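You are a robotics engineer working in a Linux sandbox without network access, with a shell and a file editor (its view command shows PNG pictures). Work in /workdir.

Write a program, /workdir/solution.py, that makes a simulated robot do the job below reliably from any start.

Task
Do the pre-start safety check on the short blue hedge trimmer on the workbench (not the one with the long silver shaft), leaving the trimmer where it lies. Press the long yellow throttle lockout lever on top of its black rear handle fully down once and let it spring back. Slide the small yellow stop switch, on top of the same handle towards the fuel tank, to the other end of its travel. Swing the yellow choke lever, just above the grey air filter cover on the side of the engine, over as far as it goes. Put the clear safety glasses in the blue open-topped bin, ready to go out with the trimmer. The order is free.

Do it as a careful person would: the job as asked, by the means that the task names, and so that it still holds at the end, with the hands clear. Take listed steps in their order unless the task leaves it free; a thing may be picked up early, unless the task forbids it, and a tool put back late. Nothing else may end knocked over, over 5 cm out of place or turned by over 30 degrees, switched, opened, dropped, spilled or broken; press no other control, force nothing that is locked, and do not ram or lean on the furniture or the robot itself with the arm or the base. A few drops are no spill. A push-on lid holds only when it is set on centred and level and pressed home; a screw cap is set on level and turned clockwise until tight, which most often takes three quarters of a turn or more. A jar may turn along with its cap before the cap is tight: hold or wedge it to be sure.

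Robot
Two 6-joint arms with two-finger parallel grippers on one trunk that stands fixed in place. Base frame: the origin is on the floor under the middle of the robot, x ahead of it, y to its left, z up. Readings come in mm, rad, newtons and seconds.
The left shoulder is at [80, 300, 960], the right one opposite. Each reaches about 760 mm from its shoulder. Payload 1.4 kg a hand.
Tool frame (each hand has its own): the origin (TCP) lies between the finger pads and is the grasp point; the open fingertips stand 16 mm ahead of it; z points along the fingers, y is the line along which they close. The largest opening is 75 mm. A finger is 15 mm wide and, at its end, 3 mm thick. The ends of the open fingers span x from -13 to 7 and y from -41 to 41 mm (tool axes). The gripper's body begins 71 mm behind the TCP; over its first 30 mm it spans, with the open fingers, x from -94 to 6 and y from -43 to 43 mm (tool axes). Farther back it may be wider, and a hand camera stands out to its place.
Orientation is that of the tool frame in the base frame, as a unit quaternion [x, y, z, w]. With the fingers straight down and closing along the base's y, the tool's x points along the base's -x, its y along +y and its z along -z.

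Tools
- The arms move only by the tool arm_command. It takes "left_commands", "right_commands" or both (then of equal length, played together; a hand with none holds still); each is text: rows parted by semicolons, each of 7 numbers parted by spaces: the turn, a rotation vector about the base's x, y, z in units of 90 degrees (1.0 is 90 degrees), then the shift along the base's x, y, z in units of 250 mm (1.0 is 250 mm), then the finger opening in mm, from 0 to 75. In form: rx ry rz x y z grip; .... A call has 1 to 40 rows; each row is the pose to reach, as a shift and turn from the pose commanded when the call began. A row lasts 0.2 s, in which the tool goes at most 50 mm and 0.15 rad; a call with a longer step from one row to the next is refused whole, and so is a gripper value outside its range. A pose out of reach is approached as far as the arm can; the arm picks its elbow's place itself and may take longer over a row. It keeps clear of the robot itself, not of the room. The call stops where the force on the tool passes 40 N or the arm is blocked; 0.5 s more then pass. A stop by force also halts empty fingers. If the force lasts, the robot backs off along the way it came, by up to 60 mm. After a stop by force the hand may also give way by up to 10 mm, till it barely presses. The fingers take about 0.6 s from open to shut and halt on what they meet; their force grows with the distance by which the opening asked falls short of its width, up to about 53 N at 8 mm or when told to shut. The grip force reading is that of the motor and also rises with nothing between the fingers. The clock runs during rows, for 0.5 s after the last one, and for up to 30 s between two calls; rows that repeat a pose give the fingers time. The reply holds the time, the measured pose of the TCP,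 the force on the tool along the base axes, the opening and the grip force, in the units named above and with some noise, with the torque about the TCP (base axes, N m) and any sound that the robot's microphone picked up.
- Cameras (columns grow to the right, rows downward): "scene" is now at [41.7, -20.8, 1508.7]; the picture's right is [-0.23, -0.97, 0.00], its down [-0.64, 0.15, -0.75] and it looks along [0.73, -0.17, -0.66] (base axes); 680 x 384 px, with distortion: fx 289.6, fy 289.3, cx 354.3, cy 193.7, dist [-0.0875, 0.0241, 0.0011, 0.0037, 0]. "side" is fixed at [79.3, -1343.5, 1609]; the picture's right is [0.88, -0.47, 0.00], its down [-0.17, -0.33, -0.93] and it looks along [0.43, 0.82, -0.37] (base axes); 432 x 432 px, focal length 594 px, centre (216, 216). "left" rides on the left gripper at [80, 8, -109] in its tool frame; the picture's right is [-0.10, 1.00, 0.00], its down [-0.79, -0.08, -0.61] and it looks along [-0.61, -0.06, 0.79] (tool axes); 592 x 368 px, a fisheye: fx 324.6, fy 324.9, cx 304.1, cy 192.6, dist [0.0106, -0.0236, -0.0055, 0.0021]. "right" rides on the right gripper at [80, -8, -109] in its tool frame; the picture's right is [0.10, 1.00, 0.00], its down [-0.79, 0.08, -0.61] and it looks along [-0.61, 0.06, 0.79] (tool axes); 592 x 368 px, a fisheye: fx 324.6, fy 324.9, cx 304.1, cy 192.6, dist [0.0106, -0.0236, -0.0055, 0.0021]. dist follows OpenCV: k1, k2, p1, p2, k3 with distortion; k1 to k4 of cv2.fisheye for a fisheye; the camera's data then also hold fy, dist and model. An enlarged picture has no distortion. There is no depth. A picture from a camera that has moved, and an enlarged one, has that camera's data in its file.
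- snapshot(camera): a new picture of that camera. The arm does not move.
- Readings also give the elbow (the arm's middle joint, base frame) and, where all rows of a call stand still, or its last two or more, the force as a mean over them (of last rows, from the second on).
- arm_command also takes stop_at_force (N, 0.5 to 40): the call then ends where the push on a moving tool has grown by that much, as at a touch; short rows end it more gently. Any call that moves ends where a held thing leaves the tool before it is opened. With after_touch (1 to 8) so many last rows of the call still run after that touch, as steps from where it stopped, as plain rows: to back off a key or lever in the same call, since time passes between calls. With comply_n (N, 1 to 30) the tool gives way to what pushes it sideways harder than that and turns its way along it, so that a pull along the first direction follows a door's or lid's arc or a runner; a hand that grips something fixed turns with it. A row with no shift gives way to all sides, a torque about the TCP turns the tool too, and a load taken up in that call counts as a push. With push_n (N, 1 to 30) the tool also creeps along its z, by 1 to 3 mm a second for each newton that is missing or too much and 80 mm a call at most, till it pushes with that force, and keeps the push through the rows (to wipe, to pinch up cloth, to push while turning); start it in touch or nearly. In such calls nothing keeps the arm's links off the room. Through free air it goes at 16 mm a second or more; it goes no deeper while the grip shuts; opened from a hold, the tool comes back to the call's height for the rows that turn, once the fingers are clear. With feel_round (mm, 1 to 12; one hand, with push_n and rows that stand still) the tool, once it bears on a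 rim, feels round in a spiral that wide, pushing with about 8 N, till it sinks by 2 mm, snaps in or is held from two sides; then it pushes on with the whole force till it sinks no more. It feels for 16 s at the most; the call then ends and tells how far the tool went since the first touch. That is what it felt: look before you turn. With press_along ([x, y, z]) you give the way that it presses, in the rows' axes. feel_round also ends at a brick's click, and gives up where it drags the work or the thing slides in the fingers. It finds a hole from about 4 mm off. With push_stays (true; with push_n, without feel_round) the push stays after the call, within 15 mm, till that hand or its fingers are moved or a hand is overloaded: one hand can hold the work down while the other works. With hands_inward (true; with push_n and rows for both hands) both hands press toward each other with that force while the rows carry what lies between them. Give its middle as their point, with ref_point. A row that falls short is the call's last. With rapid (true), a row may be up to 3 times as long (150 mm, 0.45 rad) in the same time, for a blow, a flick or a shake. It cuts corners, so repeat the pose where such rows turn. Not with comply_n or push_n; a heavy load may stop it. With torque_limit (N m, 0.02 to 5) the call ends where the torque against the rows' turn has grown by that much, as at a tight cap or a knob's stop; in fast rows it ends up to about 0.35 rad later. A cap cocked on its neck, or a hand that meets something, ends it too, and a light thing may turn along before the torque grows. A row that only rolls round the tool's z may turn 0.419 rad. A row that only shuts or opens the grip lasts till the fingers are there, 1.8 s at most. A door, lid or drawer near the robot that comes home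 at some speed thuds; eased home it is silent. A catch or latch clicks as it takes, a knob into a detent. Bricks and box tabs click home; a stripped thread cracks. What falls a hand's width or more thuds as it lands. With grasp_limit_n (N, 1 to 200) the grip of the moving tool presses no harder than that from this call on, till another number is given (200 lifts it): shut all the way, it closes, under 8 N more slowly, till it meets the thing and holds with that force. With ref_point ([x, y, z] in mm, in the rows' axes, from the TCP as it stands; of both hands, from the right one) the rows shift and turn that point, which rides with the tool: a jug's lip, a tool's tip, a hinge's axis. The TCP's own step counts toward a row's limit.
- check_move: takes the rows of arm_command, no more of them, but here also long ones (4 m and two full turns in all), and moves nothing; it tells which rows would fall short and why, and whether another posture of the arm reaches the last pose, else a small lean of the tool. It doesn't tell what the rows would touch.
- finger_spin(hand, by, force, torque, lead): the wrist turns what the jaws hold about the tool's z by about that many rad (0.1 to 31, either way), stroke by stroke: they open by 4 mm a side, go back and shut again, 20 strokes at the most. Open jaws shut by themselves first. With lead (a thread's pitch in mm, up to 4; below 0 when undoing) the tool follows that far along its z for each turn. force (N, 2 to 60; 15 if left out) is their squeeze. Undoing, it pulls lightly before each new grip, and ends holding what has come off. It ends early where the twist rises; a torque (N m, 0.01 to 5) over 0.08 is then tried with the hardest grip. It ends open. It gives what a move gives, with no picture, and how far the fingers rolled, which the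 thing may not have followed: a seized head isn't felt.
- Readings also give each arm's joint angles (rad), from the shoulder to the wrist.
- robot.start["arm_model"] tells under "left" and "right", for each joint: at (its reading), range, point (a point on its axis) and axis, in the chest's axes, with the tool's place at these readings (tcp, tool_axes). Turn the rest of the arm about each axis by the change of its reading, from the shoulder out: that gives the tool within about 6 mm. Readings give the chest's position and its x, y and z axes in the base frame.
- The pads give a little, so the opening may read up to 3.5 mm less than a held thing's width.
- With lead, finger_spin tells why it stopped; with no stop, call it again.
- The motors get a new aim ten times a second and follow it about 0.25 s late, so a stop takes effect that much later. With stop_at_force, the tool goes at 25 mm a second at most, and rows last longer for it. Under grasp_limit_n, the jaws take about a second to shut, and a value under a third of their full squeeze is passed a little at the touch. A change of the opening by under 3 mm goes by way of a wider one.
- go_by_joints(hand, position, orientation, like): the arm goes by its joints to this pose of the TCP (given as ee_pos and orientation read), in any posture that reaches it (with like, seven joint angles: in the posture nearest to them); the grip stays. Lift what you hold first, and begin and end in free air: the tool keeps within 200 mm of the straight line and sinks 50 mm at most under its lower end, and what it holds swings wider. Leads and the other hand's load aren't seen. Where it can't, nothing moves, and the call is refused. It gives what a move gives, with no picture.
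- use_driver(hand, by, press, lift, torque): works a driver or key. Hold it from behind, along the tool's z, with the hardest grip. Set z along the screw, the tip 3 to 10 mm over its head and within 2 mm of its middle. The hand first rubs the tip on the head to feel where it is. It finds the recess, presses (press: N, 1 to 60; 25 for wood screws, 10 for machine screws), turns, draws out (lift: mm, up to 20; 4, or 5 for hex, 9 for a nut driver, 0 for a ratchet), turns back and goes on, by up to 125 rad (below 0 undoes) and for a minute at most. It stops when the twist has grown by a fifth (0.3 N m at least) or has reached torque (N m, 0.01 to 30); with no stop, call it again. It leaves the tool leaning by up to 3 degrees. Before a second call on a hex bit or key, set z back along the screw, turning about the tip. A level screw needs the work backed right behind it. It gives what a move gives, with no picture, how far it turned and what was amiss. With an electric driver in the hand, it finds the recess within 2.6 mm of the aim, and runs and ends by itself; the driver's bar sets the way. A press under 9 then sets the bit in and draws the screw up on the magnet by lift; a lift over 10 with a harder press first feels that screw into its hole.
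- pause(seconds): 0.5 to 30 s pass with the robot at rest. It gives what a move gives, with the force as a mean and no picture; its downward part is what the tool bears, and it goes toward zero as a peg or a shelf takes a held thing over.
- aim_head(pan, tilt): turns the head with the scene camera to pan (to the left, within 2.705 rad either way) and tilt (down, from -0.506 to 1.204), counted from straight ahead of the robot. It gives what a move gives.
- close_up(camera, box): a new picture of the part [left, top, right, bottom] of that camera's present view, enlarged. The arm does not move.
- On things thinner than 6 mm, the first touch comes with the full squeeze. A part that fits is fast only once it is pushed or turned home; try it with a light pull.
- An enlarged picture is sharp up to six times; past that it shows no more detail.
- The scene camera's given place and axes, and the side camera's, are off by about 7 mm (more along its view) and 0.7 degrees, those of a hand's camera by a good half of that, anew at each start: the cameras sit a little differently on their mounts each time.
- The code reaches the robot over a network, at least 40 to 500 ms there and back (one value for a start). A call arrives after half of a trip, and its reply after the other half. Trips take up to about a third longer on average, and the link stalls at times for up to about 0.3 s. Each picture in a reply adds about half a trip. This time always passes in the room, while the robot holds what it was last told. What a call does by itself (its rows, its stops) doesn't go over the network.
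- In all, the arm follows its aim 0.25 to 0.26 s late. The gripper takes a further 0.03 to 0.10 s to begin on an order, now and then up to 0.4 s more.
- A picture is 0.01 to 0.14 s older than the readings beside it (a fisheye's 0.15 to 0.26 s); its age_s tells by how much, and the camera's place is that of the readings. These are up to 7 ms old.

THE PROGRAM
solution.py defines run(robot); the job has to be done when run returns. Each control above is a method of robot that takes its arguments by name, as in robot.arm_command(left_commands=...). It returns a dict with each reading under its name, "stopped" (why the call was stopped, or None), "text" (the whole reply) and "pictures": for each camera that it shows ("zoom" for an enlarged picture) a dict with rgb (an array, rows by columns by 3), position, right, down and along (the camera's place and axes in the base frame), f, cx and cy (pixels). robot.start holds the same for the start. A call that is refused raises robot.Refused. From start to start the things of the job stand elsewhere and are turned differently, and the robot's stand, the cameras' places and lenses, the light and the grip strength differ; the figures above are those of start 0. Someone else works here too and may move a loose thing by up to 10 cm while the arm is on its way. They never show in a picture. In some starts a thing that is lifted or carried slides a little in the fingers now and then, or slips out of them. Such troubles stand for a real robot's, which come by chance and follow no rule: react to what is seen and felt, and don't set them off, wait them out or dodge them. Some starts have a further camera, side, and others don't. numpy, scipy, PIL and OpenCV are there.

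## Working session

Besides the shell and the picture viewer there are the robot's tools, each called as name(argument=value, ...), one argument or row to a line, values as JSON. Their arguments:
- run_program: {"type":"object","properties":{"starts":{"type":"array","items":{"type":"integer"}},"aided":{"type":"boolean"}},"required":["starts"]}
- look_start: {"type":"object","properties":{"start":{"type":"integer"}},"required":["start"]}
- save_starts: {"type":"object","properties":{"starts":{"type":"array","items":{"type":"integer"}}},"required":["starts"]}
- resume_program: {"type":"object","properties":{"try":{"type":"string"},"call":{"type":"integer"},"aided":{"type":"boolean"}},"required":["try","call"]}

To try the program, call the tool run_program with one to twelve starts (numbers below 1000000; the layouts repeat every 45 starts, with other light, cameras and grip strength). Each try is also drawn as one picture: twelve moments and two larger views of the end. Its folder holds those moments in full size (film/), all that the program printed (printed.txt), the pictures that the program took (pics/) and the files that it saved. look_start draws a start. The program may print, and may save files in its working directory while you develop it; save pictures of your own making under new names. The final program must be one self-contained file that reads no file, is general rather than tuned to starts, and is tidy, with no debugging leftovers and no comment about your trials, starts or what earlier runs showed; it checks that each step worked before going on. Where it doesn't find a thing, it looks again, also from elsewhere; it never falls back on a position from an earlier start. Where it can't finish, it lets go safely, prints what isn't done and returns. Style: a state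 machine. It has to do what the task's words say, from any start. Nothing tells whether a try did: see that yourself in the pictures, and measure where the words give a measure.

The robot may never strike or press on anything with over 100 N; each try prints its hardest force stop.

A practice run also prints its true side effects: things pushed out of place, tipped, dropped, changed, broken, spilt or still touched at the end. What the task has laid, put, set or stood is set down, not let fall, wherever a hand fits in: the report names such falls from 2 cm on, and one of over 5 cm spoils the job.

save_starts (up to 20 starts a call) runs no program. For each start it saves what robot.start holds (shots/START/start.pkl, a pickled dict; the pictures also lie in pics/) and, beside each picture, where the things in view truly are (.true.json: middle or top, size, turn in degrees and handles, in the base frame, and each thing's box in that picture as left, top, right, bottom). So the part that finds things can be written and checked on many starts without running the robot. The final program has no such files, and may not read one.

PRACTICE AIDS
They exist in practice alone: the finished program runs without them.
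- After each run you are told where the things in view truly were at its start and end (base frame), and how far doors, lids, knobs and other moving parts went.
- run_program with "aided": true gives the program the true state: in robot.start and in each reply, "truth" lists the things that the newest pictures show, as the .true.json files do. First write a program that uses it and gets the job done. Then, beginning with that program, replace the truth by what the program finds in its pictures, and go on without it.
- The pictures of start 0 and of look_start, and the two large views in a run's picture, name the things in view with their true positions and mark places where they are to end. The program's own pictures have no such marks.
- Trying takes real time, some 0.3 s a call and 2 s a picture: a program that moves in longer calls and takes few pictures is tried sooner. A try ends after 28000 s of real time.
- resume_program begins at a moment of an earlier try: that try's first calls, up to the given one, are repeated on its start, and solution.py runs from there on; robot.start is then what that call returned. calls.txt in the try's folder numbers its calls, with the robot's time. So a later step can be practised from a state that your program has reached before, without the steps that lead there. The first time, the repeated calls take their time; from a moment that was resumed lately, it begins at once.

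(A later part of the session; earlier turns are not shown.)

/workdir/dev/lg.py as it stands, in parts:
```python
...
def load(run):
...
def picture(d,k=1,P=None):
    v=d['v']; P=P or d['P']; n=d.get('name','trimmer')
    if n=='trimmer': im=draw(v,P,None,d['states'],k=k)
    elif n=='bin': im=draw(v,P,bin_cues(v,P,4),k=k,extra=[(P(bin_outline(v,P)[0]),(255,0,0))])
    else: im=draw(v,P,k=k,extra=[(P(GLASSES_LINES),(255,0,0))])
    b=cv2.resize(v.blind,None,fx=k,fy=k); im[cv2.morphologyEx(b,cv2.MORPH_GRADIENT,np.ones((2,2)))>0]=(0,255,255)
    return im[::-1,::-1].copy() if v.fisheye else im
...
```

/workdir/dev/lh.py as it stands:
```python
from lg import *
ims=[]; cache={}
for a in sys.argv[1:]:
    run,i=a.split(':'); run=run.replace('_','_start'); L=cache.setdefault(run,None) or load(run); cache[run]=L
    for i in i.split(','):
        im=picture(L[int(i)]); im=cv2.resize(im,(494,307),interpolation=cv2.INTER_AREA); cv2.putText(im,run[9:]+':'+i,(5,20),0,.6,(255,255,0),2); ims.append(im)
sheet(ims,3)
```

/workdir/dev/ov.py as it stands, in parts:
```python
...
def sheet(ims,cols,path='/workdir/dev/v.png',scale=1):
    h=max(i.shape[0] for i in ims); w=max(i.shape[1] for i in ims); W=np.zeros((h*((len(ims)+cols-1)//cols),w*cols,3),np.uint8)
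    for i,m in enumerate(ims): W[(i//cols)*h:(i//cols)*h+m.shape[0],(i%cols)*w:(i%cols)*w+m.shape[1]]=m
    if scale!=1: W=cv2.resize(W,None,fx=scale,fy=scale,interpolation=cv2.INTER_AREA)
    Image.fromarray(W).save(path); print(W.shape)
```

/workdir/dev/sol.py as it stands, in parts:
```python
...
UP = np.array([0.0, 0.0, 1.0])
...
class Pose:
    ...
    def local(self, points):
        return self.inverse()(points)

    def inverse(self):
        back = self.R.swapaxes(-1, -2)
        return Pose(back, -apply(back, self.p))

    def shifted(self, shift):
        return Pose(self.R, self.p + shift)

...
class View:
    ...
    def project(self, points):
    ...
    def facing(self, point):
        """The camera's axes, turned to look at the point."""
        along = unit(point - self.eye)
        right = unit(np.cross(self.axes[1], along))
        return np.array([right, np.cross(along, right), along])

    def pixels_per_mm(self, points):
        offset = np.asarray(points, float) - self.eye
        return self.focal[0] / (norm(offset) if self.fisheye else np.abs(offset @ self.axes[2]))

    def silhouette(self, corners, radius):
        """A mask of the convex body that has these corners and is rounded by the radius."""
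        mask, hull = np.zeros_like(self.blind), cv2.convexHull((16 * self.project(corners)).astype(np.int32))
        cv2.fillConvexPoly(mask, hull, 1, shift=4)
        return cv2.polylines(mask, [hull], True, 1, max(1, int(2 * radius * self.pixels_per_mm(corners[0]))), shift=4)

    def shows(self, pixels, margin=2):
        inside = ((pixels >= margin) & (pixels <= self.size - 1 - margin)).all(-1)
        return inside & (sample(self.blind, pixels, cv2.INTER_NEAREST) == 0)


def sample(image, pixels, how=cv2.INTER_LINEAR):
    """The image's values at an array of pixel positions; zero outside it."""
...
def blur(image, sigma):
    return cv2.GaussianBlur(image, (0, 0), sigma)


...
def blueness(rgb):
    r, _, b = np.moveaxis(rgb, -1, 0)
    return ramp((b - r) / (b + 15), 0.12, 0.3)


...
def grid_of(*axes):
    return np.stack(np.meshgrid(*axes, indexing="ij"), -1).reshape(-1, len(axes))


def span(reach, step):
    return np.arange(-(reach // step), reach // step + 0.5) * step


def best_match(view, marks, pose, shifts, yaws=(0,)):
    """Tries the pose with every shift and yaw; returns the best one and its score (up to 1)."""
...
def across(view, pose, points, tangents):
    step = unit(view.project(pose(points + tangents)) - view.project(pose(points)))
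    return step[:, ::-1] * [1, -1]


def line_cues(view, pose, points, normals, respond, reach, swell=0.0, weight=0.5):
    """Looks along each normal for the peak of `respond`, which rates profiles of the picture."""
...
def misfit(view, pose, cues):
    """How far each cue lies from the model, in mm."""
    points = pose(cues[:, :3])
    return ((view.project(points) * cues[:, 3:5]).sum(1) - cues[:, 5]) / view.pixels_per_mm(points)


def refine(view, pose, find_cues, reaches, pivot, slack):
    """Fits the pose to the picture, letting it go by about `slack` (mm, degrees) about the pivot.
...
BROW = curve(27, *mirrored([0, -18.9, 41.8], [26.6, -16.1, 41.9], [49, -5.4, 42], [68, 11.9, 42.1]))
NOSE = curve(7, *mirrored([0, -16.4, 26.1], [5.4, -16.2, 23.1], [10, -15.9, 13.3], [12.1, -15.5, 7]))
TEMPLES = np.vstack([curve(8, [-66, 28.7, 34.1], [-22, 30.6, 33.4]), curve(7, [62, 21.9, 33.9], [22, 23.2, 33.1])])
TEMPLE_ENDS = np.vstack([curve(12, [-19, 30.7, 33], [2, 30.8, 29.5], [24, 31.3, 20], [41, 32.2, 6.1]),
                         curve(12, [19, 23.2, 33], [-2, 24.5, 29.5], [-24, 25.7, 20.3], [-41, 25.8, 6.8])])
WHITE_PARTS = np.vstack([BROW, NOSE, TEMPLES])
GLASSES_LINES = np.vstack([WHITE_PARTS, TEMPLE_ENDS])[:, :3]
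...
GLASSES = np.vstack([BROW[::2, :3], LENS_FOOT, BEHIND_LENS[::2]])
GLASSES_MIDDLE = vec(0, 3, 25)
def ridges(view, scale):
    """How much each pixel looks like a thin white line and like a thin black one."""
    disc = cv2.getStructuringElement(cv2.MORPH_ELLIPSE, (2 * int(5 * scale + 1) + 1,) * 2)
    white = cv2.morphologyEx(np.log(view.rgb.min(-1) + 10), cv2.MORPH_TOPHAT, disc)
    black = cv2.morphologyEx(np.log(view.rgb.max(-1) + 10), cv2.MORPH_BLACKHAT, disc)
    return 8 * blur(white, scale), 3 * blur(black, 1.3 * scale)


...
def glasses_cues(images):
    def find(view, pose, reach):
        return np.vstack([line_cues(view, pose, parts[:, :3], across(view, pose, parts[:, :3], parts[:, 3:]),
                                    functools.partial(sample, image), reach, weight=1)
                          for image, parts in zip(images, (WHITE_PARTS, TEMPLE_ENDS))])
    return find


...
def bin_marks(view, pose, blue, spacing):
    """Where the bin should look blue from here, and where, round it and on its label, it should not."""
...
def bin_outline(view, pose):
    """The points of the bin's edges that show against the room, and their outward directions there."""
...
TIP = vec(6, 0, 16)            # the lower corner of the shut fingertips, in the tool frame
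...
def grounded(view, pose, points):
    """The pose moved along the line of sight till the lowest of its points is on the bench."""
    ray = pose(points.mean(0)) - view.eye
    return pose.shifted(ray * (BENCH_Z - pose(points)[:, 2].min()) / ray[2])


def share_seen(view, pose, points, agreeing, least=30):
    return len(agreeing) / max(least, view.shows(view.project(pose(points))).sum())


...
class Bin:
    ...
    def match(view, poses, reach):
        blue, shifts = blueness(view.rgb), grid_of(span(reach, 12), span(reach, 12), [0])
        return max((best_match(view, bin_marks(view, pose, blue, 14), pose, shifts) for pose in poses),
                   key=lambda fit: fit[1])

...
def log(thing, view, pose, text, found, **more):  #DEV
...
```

```bash
cd /workdir/dev; python3 lh.py 031_71:8,10,12,13,14,16,17,20,22; sed -n 19,42p ../runs/031_start71/notes.txt | grep -v load | cut -c1-150
```

```text
(921, 1482, 3)
 L8 g 0.50 LOST j=0/1 tip=[-23 -17  18] gap=4
 L9 g held 0.49 LOST j=19/11 tip=[-40 -14  12] gap=4
  travel right 17 [87. 36. 52.]
 L10 b 0.62 j=4/3 tip=[ -91 -212  175] gap=4
 L11 g 0.64 j=7/2 tip=[-24 -17  11] gap=4
replan 0 x=-30 dip=49 fwd=-17 lean=0 q=None -> fall=-1 low=2 tilt=8 roll=-10 clear=15 q=[-19, 29, 82, 27, -4, -17]
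  travel right 8 [141. 144.  14.]
 L12 g 0.77 j=8/2 tip=[-25 -14   4] gap=4
 L13 b 0.80 j=5/1 tip=[ 16 -35 162] gap=4
replan 0 x=-31 dip=49 fwd=-23 lean=0 q=None -> fall=-0 low=2 tilt=7 roll=-10 clear=6 q=[-20, 28, 87, 22, -4, -19]
 L14 g 0.43 LOST j=6/2 tip=[-26 -15  -2] gap=4
 L15 g held 0.36 LOST j=31/25 tip=[ -2 -26 -13] gap=4
 L16 b 0.80 j=7/1 tip=[ 20 -25  94] gap=4
replan 0 x=-31 dip=49 fwd=-23 lean=0 q=None -> fall=-0 low=2 tilt=7 roll=-10 clear=6 q=[-21, 27, 89, 21, -6, -20]
 L17 g 0.26 LOST j=6/3 tip=[-25 -20   1] gap=4
 L18 g held 0.35 LOST j=22/11 tip=[-23  -3  22] gap=4
 L19 b 0.43 LOST j=4/2 tip=[ 24 -28  58] gap=4
release [-10.3   4.1 -27.7] 4.7 [-4.5  2.2  5.2]
 L20 b 0.27 LOST j=9/2 tip=[ 30 -20  41] gap=5
```

View /workdir/dev/v.png

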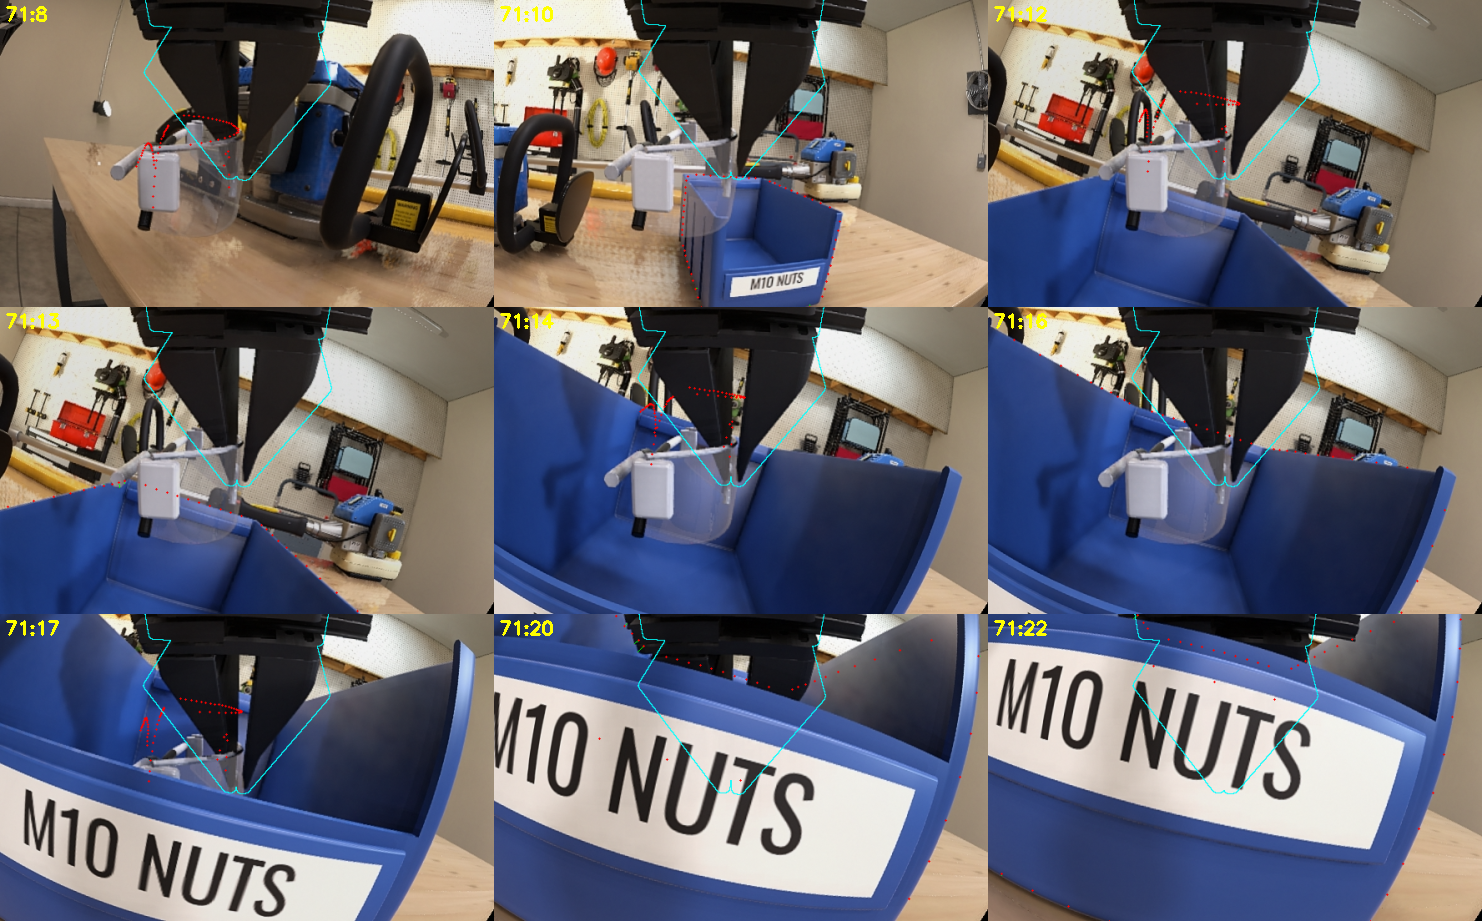

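```bash
cd /workdir/dev; python3 lh.py 031_58:4,5,10,13,16,19,24,32 031_65:8; python3 - <<'E'
from lg import *
for r,ii in (('031_start58',(3,4,5,9,10,13,16,19,23,24,28,29,32)),):
    L=load(r)
    for i in ii:
        t=L[i]['tr'].get('safety glasses'); print(r,i,t and (t['centre'],t['yaw']),L[i]['P'].p.round(),round(L[i]['P'].yaw))
E
```

```text
(921, 1482, 3)
031_start58 3 ([561.0, -157.0, 941.0], -90.0) [ 566. -158.  924.] -91
031_start58 4 ([561.0, -157.0, 941.0], -90.0) [ 556. -171.  899.] -88
031_start58 5 ([527.0, -114.0, 944.0], -96.0) [ 563. -170.  900.] -89
031_start58 9 ([529.0, -114.0, 941.0], -98.0) [ 532. -113.  925.] -99
031_start58 10 ([529.0, -114.0, 941.0], -98.0) [ 523. -117.  898.] -96
031_start58 13 ([529.0, -114.0, 941.0], -98.0) [ 534. -115.  897.] -97
031_start58 16 ([540.0, -108.0, 941.0], -94.0) [ 547. -105.  897.] -94
031_start58 19 ([552.0, -103.0, 941.0], -88.0) [552. -98. 900.] -91
031_start58 23 ([545.0, -106.0, 941.0], -88.0) [ 549. -106.  924.] -90
031_start58 24 ([545.0, -106.0, 941.0], -88.0) [ 544. -126.  879.] -91
031_start58 28 ([545.0, -106.0, 941.0], -88.0) [ 549. -106.  924.] -90
031_start58 29 ([545.0, -106.0, 941.0], -88.0) [ 542. -118.  902.] -87
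031_start58 32 ([543.0, -105.0, 942.0], -88.0) [ 550. -109.  898.] -86
```

View /workdir/dev/v.png

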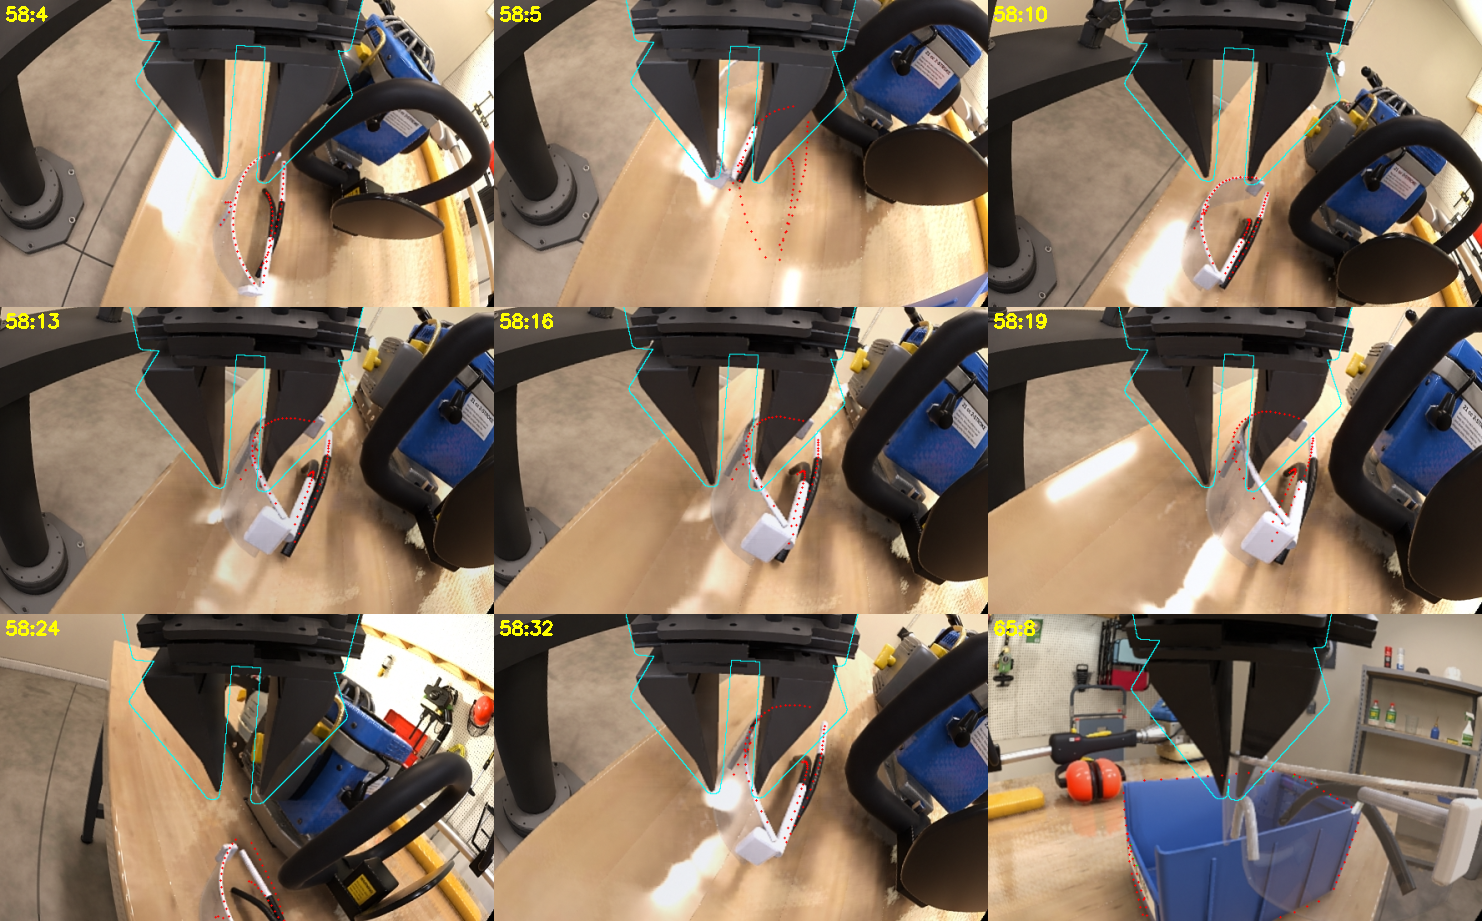

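```bash
cd /workdir/dev; awk '/L10 g/,/L19 g/' ../runs/031_start58/notes.txt | cut -c1-100; grep "^plan" ../runs/031_start58/notes.txt | cut -c1-200; python3 - <<'E'
from lg import *
import glob
for r in sorted(glob.glob('/workdir/runs/03[01]_*')):
    r=r.split('/')[-1]; L=load(r); out=[]
    for i,d in enumerate(L):
        if d['name']=='glasses' and d['T'] and d['gap']>15 and d['found']:
            # brow relative to the hand
            b=d['T'].local(d['P'](BROW[:,:3])); k=np.argmin(np.abs(b[:,0]+5+ (b[:,2]+6)*0)); t=d['T'].local(d['P'](d['target']))-TIP
            out.append(f"{t[0]:.0f},{t[1]:.0f},{t[2]:.0f}")
    print(r[9:],' | '.join(out))
E
```

```text
 L10 g 0.87 j=20/5 tip=[ 58 -11 101] gap=22
 L11 g 0.76 j=6/2 tip=[ 46 -17  42] gap=22
 L12 g 0.76 j=2/3 tip=[ 42 -14  45] gap=22
 L13 g 0.74 j=8/2 tip=[ 35 -11  20] gap=22
 L14 g 0.74 j=5/1 tip=[ 31 -11  21] gap=22
 L15 g 0.74 j=4/1 tip=[ 30 -11  18] gap=22
   err [ 0.6 -1.  -0.8]
 L16 g 0.62 j=7/2 tip=[ 32 -12  18] gap=22
   err [-0.9 -0.1 -1.6]
 L17 g 0.74 j=6/4 tip=[ 32 -12  21] gap=22
   err [ 0.5  1.7 -1.4]
 L18 g 0.70 j=5/1 tip=[ 30 -13  21] gap=22
   err [-0.8 -0.8  0.1]
 L19 g 0.32 LOST j=4/3 tip=[28 -4 15] gap=22
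plan 1437 64 29 [15] x=23 dip=90 fwd=-20 lean=20 q=[20, 38, 62, 60, 5, -78] -> fall=12 low=1 tilt=19 roll=-7 clear=5 q=[-9, 52, 33, 76, -7, -43]
plan 1527 91 19 [15] x=31 dip=66 fwd=-19 lean=20 q=[17, 28, 78, 51, -20, -81] -> fall=0 low=1 tilt=8 roll=8 clear=5 q=[-11, 52, 35, 77, -19, -31]
plan 1539 92 24 [14] x=-36 dip=72 fwd=28 lean=20 q=[30, 47, 47, 61, 6, -38] -> fall=8 low=2 tilt=14 roll=9 clear=6 q=[-5, 54, 30, 68, 10, 37]
plan 1528 92 21 [14] x=32 dip=78 fwd=-23 lean=20 q=[20, 36, 65, 59, -10, -88] -> fall=5 low=1 tilt=7 roll=-3 clear=4 q=[-10, 50, 37, 76, -12, -43]
46 -26,-9,33 | 5,-1,1 | 5,3,0 | 0,1,-2 | 1,4,4 | -1,1,-2
48 -5,1,51 | 2,1,-0 | -1,-1,-1
49 -13,-27,69 | 2,0,-4 | -2,-2,4
51 4,-7,54 | -2,-0,-2 | 1,3,-3
53 -11,-1,68 | -10,2,65 | -2,-0,3 | -2,1,1
54 -20,29,65 | -6,0,-7 | -4,-2,-6 | 1,-3,-1 | 1,-3,2 | -5,3,2 | 1,2,4 | 3,-0,2 | 0,2,4 | 3,3,2 | 0,0,1
55 -6,4,69 | 0,1,-4 | -2,0,-0
56 -7,2,56 | -1,1,-2 | 1,1,3 | 1,1,-2
57 -11,6,62 | -4,-1,-2 | 2,-0,-2 | 3,-1,1
58 1,7,78 | 3,22,69 | -2,-6,-1 | 1,-2,-2 | -4,-5,4 | -0,-4,4 | -1,-5,1 | -2,-5,2 | -2,-4,5 | 2,-5,4 | 2,17,61 | -3,-6,3 | -1,-1,3 | -1,-4,-0
59 -5,-14,61 | -3,0,-1 | -1,1,-0
61 6,-6,56 | 0,2,-1 | -1,-0,2
62 -11,-9,56 | -1,3,3 | -2,3,1
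64 -3,-17,58 | 0,-3,1 | -3,-2,1 | 1,0,-1 | -4,-8,53 | -1,-2,-0 | 1,-5,-2 | -1,-1,-3
65 -3,7,71 | -1,-2,-3 | -4,-0,3 | -13,9,50 | -1,4,0 | -2,1,1
66 9,6,57 | -2,1,-3 | -0,-0,0 | 1,-0,1
67 -15,-20,66 | 2,0,-1 | 4,-0,0
70 -10,6,65 | 3,5,-2 | 1,-1,-3 | 1,2,0
71 2,2,59 | 1,1,-2 | -8,2,3 | 1,1,1
72 -6,-13,65 | -0,-1,1 | 0,-2,-1
```

```bash
cd /workdir/dev; cp -r src src_031; cat ov.py | head -30; python3 - <<'E'
from lg import *
L=load('031_start71'); print(L[23]['tr']['safety glasses'])
ims=[]
for r,i in (('031_start71',23),('028_start81',16),('028_start73',16),('028_start69',22)):
    d=load(r)[i]; v=d['v']; t=d['tr']['safety glasses']; print(t['centre'],t['yaw'],t['tilt'],t.get('up'))
    c=v.project(d['P'](d['P'].local(np.array(t['centre'],float))*[1,1,0]+[0,0,25])); im=cv2.getRectSubPix(v.rgb.astype(np.uint8),(200,150),c.tolist())[::-1,::-1]
    ims.append(cv2.resize(im,None,fx=1.8,fy=1.8,interpolation=cv2.INTER_CUBIC))
sheet(ims,4)
E
```

```text
from sol import *
from PIL import Image
def draw(view,pose,cues=None,states=None,k=2,rot=False,extra=()):
    im=cv2.resize(view.rgb.astype(np.uint8),None,fx=k,fy=k,interpolation=cv2.INTER_CUBIC)
    def dot(p,c,r=1):
        if np.abs(p).max()<1e4: cv2.circle(im,tuple(((p+.5)*k-.5).round().astype(int).tolist()),r,c,-1)
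    if states is not None:
        for n,(c,r) in PARTS.items():
            P,N=outline(view,pose,part_corners(n,states.get(n,0)))
            for p in view.project(pose(P))+N*(r*view.pixels_per_mm(pose(P)))[:,None]: dot(p,(255,0,255))
        for p in view.project(pose(SCREWS[:,:3])): dot(p,(255,0,0),2)
    if cues is not None and len(cues):
        for c in cues:
            p=view.project(pose(c[:3])); q=p+c[3:5]*(c[5]-p@c[3:5]); cv2.line(im,tuple(((p+.5)*k-.5).round().astype(int).tolist()),tuple(((q+.5)*k-.5).round().astype(int).tolist()),(0,255,0),1); dot(p,(0,255,0))
    for P,c in extra:
        for p in view.project(P): dot(p,c)
    return im[::-1,::-1] if rot else im
def sheet(ims,cols,path='/workdir/dev/v.png',scale=1):
    h=max(i.shape[0] for i in ims); w=max(i.shape[1] for i in ims); W=np.zeros((h*((len(ims)+cols-1)//cols),w*cols,3),np.uint8)
    for i,m in enumerate(ims): W[(i//cols)*h:(i//cols)*h+m.shape[0],(i%cols)*w:(i%cols)*w+m.shape[1]]=m
    if scale!=1: W=cv2.resize(W,None,fx=scale,fy=scale,interpolation=cv2.INTER_AREA)
    Image.fromarray(W).save(path); print(W.shape)
{'name': 'safety glasses', 'centre': [617.0, -489.0, 944.0], 'size': [144.0, 41.0, 43.0], 'yaw': 9.0, 'tilt': 90, 'foot_top_z': [920.0, 969.0]}
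[617.0, -489.0, 944.0] 9.0 90 None
[767.0, -381.0, 944.0] 113.0 90 None
[727.0, -427.0, 944.0] -72.0 90 None
[745.0, -436.0, 944.0] -131.0 90 None
(270, 1440, 3)
```

View /workdir/dev/v.png

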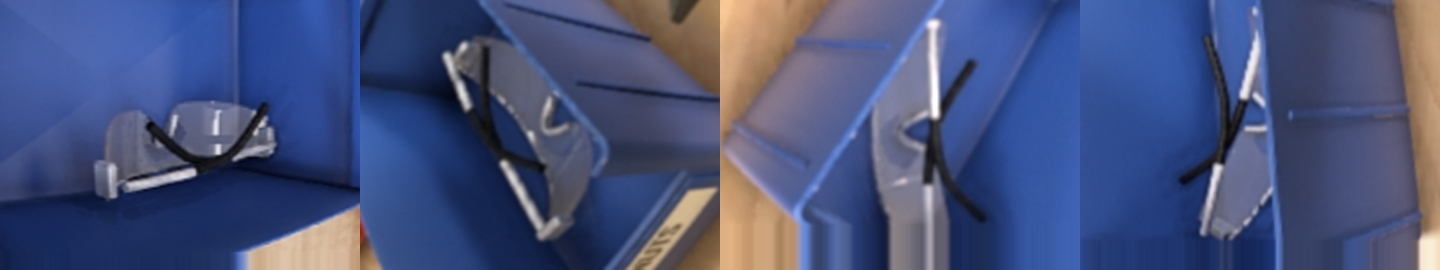

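```bash
cd /workdir/dev; cat > gc.py <<'E'
from lg import *
import glob
LINES=np.vstack([WHITE_PARTS,TEMPLE_ENDS])
RADII=np.r_[[1.8]*len(BROW),[2.0]*len(NOSE),[3.3]*len(TEMPLES),[2.8]*len(TEMPLE_ENDS)]
SIGNS=np.r_[np.ones(len(WHITE_PARTS)),-np.ones(len(TEMPLE_ENDS))]
def new_cues(view,pose,reach,gain=14,pad=2.0):
    if not hasattr(view,'shades'): view.shades=[blur(np.log(s+10),0.8) for s in (view.rgb.min(-1),view.rgb.max(-1))]
    out=[]
    for shade,sign in zip(view.shades,(1,-1)):
        parts,radii=LINES[SIGNS==sign],RADII[SIGNS==sign]
        points=pose(parts[:,:3]); normals=across(view,pose,parts[:,:3],parts[:,3:])
        aside=(normals*((radii+pad)*view.pixels_per_mm(points))[:,None])[:,None]
        along=(view.project(pose(parts[:,:3]+2.5*parts[:,3:]))-view.project(points))[:,None]
        def respond(pixels):
            left,middle,right=(sign*np.stack([sample(shade,pixels+k*aside+j*along) for j in (-1,0,1)]) for k in (-1,0,1))
            return (gain if sign>0 else gain/2.5)*(middle-0.75*np.maximum(left,right)-0.25*np.minimum(left,right)).min(0)
        out.append(line_cues(view,pose,parts[:,:3],normals,respond,reach,weight=1))
    return np.vstack(out)
def share(view,pose,cues):
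    c=cues(view,pose,2); c=c[np.abs(misfit(view,pose,c))<1] if len(c) else c
    return share_seen(view,pose,GLASSES_LINES,c)
if __name__=='__main__':
  rng=np.random.default_rng(0); res={}
  for r in sorted(glob.glob('/workdir/runs/03[01]_*')):
    r=r.split('/')[-1]; L=load(r)
    for i,d in enumerate(L):
        if d['name']!='glasses' or not d['found']: continue
        v,P=d['v'],d['P']; kind='head' if not d['T'] else 'held' if d['gap']<15 else 'hand'
        old=glasses_cues(ridges(v,v.pixels_per_mm(P(GLASSES_MIDDLE))))
        row=[]
        for cues in (old,new_cues):
            fit=lambda Q:share_seen(v,*(lambda p,a:(p,GLASSES_LINES,a))(*refine(v,Q,cues,(7,4,2.5,2),Q(GLASSES_MIDDLE),(4,2))))
            g=np.random.default_rng(i); wrong=[]
            for k in range(3):
                a=g.uniform(0,6.3); wrong.append(fit(P.shifted(g.uniform(18,35)*(np.cos(a)*v.facing(P.p)[0]+np.sin(a)*v.facing(P.p)[1]))))
            row+=[fit(P),max(wrong)]
        res.setdefault(kind,[]).append(row)
        if row[2]<0.45: print(r[9:],i,kind,np.round(row,2))
  for k,a in res.items():
    a=np.array(a); print(k,len(a),'old true',np.percentile(a[:,0],[5,50]).round(2),'wrong',np.percentile(a[:,1],[50,95,100]).round(2),'| new true',np.percentile(a[:,2],[5,50]).round(2),'wrong',np.percentile(a[:,3],[50,95,100]).round(2))
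E
time python3 gc.py
```

```text
48 7 held [0.61 0.5  0.37 0.16]
58 14 hand [0.71 0.41 0.45 0.27]
58 15 hand [0.71 0.58 0.45 0.56]
58 32 hand [0.64 0.33 0.38 0.2 ]
58 35 held [0.56 0.5  0.41 0.37]
62 10 held [0.69 0.34 0.44 0.31]
71 11 held [0.67 0.42 0.36 0.28]
71 12 held [0.7  0.77 0.43 0.43]
head 52 old true [0.8  0.91] wrong [0.18 0.23 0.3 ] | new true [0.68 0.81] wrong [0.14 0.24 0.33]
hand 96 old true [0.65 0.81] wrong [0.28 0.49 0.7 ] | new true [0.48 0.67] wrong [0.21 0.41 0.69]
held 83 old true [0.56 0.76] wrong [0.31 0.59 0.77] | new true [0.44 0.63] wrong [0.25 0.42 0.57]
real	0m42.150s
user	0m41.563s
sys	0m0.289s
```

```bash
cd /workdir/dev; python3 - <<'E'
from lg import *
import glob
ims=[]
for r,i in (('031_start65',8),('031_start65',18),('031_start65',21),('030_start46',14)):
    d=load(r)[i]; ims.append(picture(d))
sheet(ims,2)
for r in sorted(glob.glob('/workdir/runs/03[01]_*')):
    r=r.split('/')[-1]; L=load(r); out=[]; G=None
    for i,d in enumerate(L):
        if d['name']=='glasses' and d['T'] and d['gap']<15 and d['found']: G=d['T'].inverse()@d['P']
        if d['name']=='bin' and d['T'] and d['gap']<15 and d.get('reach')==110 and G:
            v=d['v']; a=Bin.fit(v,d['P'],(3,),(1,.3))[1]; v.blind|=v.silhouette((d['T']@G)(GLASSES),2); b=Bin.fit(v,d['P'],(3,),(1,.3))[1]
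            out.append(f"{a:.2f}>{b:.2f} n{v.shows(v.project(d['P'](bin_outline(v,d['P'])[0]))).sum()} m{Bin.match(v,[d['P']],0)[1]:.2f}")
    print(r[9:],*out,end=' | ')
E
```

```text
(736, 1184, 3)
46 0.61>0.57 n49 m0.63 | 48 0.65>0.88 n33 m0.59 | 49 0.69>0.60 n21 m0.62 | 51 0.63>0.88 n32 m0.52 | 53 0.59>0.67 n25 m0.56 | 54 0.79>0.70 n21 m0.55 | 55 0.83>0.77 n26 m0.55 | 56 0.80>0.80 n24 m0.59 | 57 0.74>0.57 n20 m0.60 | 58 0.74>0.97 n36 m0.67 | 59 0.94>0.53 n16 m0.50 | 61 0.83>0.57 n21 m0.52 | 62 0.73>0.86 n35 m0.75 | 64 0.81>0.86 n44 m0.67 | 65 0.42>0.37 n38 m0.49 0.60>0.83 n29 m0.53 | 66 0.67>0.27 n14 m0.48 | 67 0.67>0.40 n12 m0.48 | 70 0.65>0.90 n31 m0.54 | 71 | 72 0.91>0.60 n19 m0.52 | 
```

View /workdir/dev/v.png

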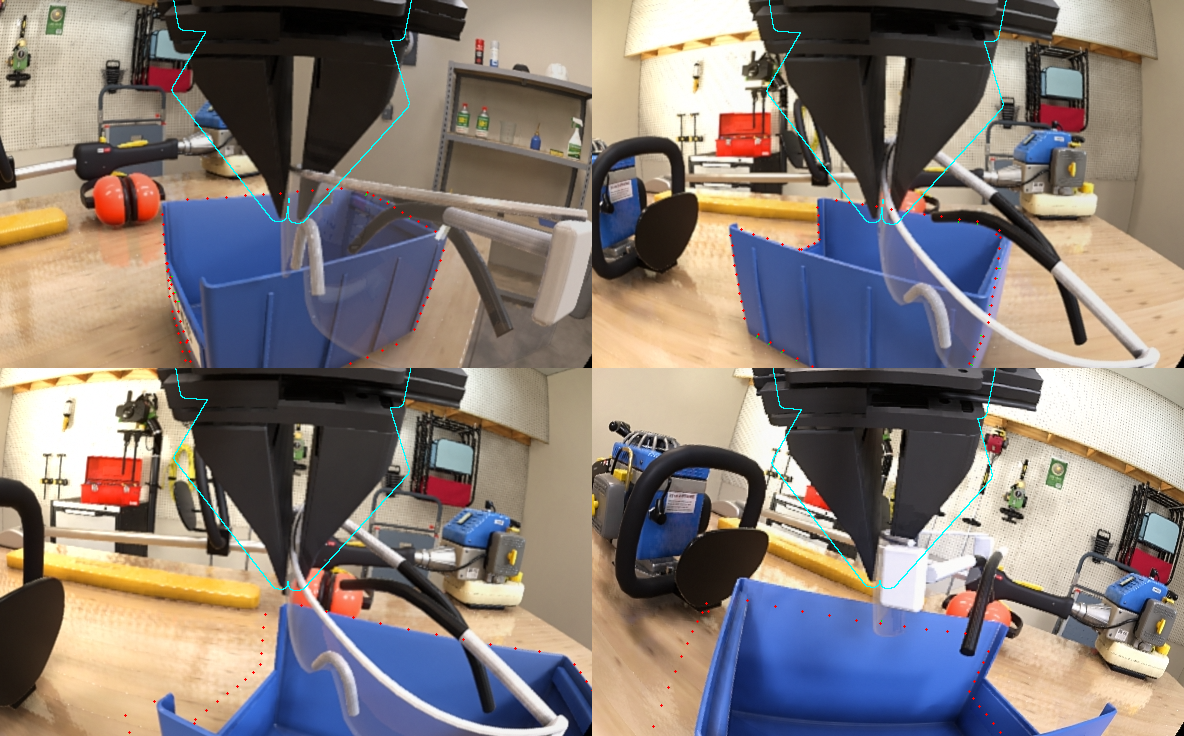

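```bash
cd /workdir/dev; cat > bh.py <<'E'
from lg import *
import glob,time
def wide(v,P,reach=48):
    blue=blueness(v.rgb); shifts=grid_of(span(reach,8),span(reach,8),span(24,12))
    guess=best_match(v,bin_marks(v,P,blue,10),P,shifts)[0]
    fits=[Bin.fit(v,P,(12,6,3),(6,1.5))]+[Bin.fit(v,Q,r,(15,3)) for Q,r in ((P,(30,15,7,3)),(guess,(20,10,5,3)))]
    return fits
ims=[]
for r in sorted(glob.glob('/workdir/runs/03[01]_*')+glob.glob('/workdir/runs/028_*')):
    r=r.split('/')[-1]; L=load(r); out=[]; S=None; nxt=False
    for i,d in enumerate(L):
        if d['name']=='bin' and not d['T'] and d['found']: S=grounded(d['v'],d['P'],np.zeros((1,3)))
        if d['name']=='bin' and d['T'] and d['gap']<15:
            if nxt and not d['reach']:
                v=d['v']; fits=wide(v,S); P,sh=max(fits,key=lambda f:f[1]); tip=d['T'](TIP)-150*UP
                out.append(f"{i}:{'/'.join(f'{f[1]:.2f}'[1:] for f in fits)} n{v.shows(v.project(P(bin_outline(v,P)[0]))).sum()} d={(P.local(tip)-d['P'].local(tip)).round().astype(int).tolist()}{'' if d['found'] else 'L'}")
                if r[-2:] in sys.argv[1:]: ims.append(cv2.resize(picture(d,P=P),(494,307),interpolation=cv2.INTER_AREA))
            nxt=d.get('reach')==110 and d['found']
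    print(r[9:],*out)
if ims: sheet(ims,3)
E
time python3 bh.py 46 65 69 73 76 51
```

```text
68 13:.53/.53/.43 n20 d=[-2, -3, 2]
69 18:.00/.00/.00 n0 d=[14, 8, 4]L
73 12:.00/.27/.00 n8 d=[-1, -1, -2]L
76 12:.00/.23/.30 n10 d=[50, 37, 9]L
81 11:.29/.81/.78 n36 d=[0, 0, 0]
89 12:.49/.46/.44 n47 d=[0, 0, 0]
46 14:.55/.49/.54 n38 d=[-10, 1, 5]L
48 11:.80/.80/.60 n30 d=[0, 0, 0]
49 11:.00/.77/.77 n35 d=[0, 0, 0]
51 11:.40/.53/.43 n17 d=[-1, 0, 1]
53 17:.87/.87/.87 n28 d=[0, 0, 0]
54 20:.77/.87/.44 n30 d=[-27, -36, 15]
55 11:.83/.83/.67 n30 d=[0, 1, 0]
56 12:.70/.70/.67 n25 d=[0, 0, 0]
57 13:.90/.87/.87 n30 d=[0, -3, 0]
58 37:.00/.74/.45 n39 d=[0, -1, 0]
59 11:.70/.70/.70 n28 d=[0, 0, 0]
61 11:.53/.57/.39 n28 d=[-2, -17, 0]
62 11:.93/.93/.93 n29 d=[0, 3, 0]
64 21:.79/.79/.79 n43 d=[0, 0, 0]
65 21:.70/.80/.47 n28 d=[7, -15, 4]L
66 12:.60/.77/.40 n26 d=[0, 0, 0]
67 11:.23/.53/.50 n26 d=[0, -20, 0]
70 12:.70/.73/.43 n22 d=[-9, -30, 4]L
71 13:.73/.73/.77 n30 d=[0, 1, 0]
72 11:.67/.67/.67 n26 d=[0, 0, 0]
(614, 1482, 3)
real	0m9.203s
user	0m9.156s
sys	0m0.324s
```

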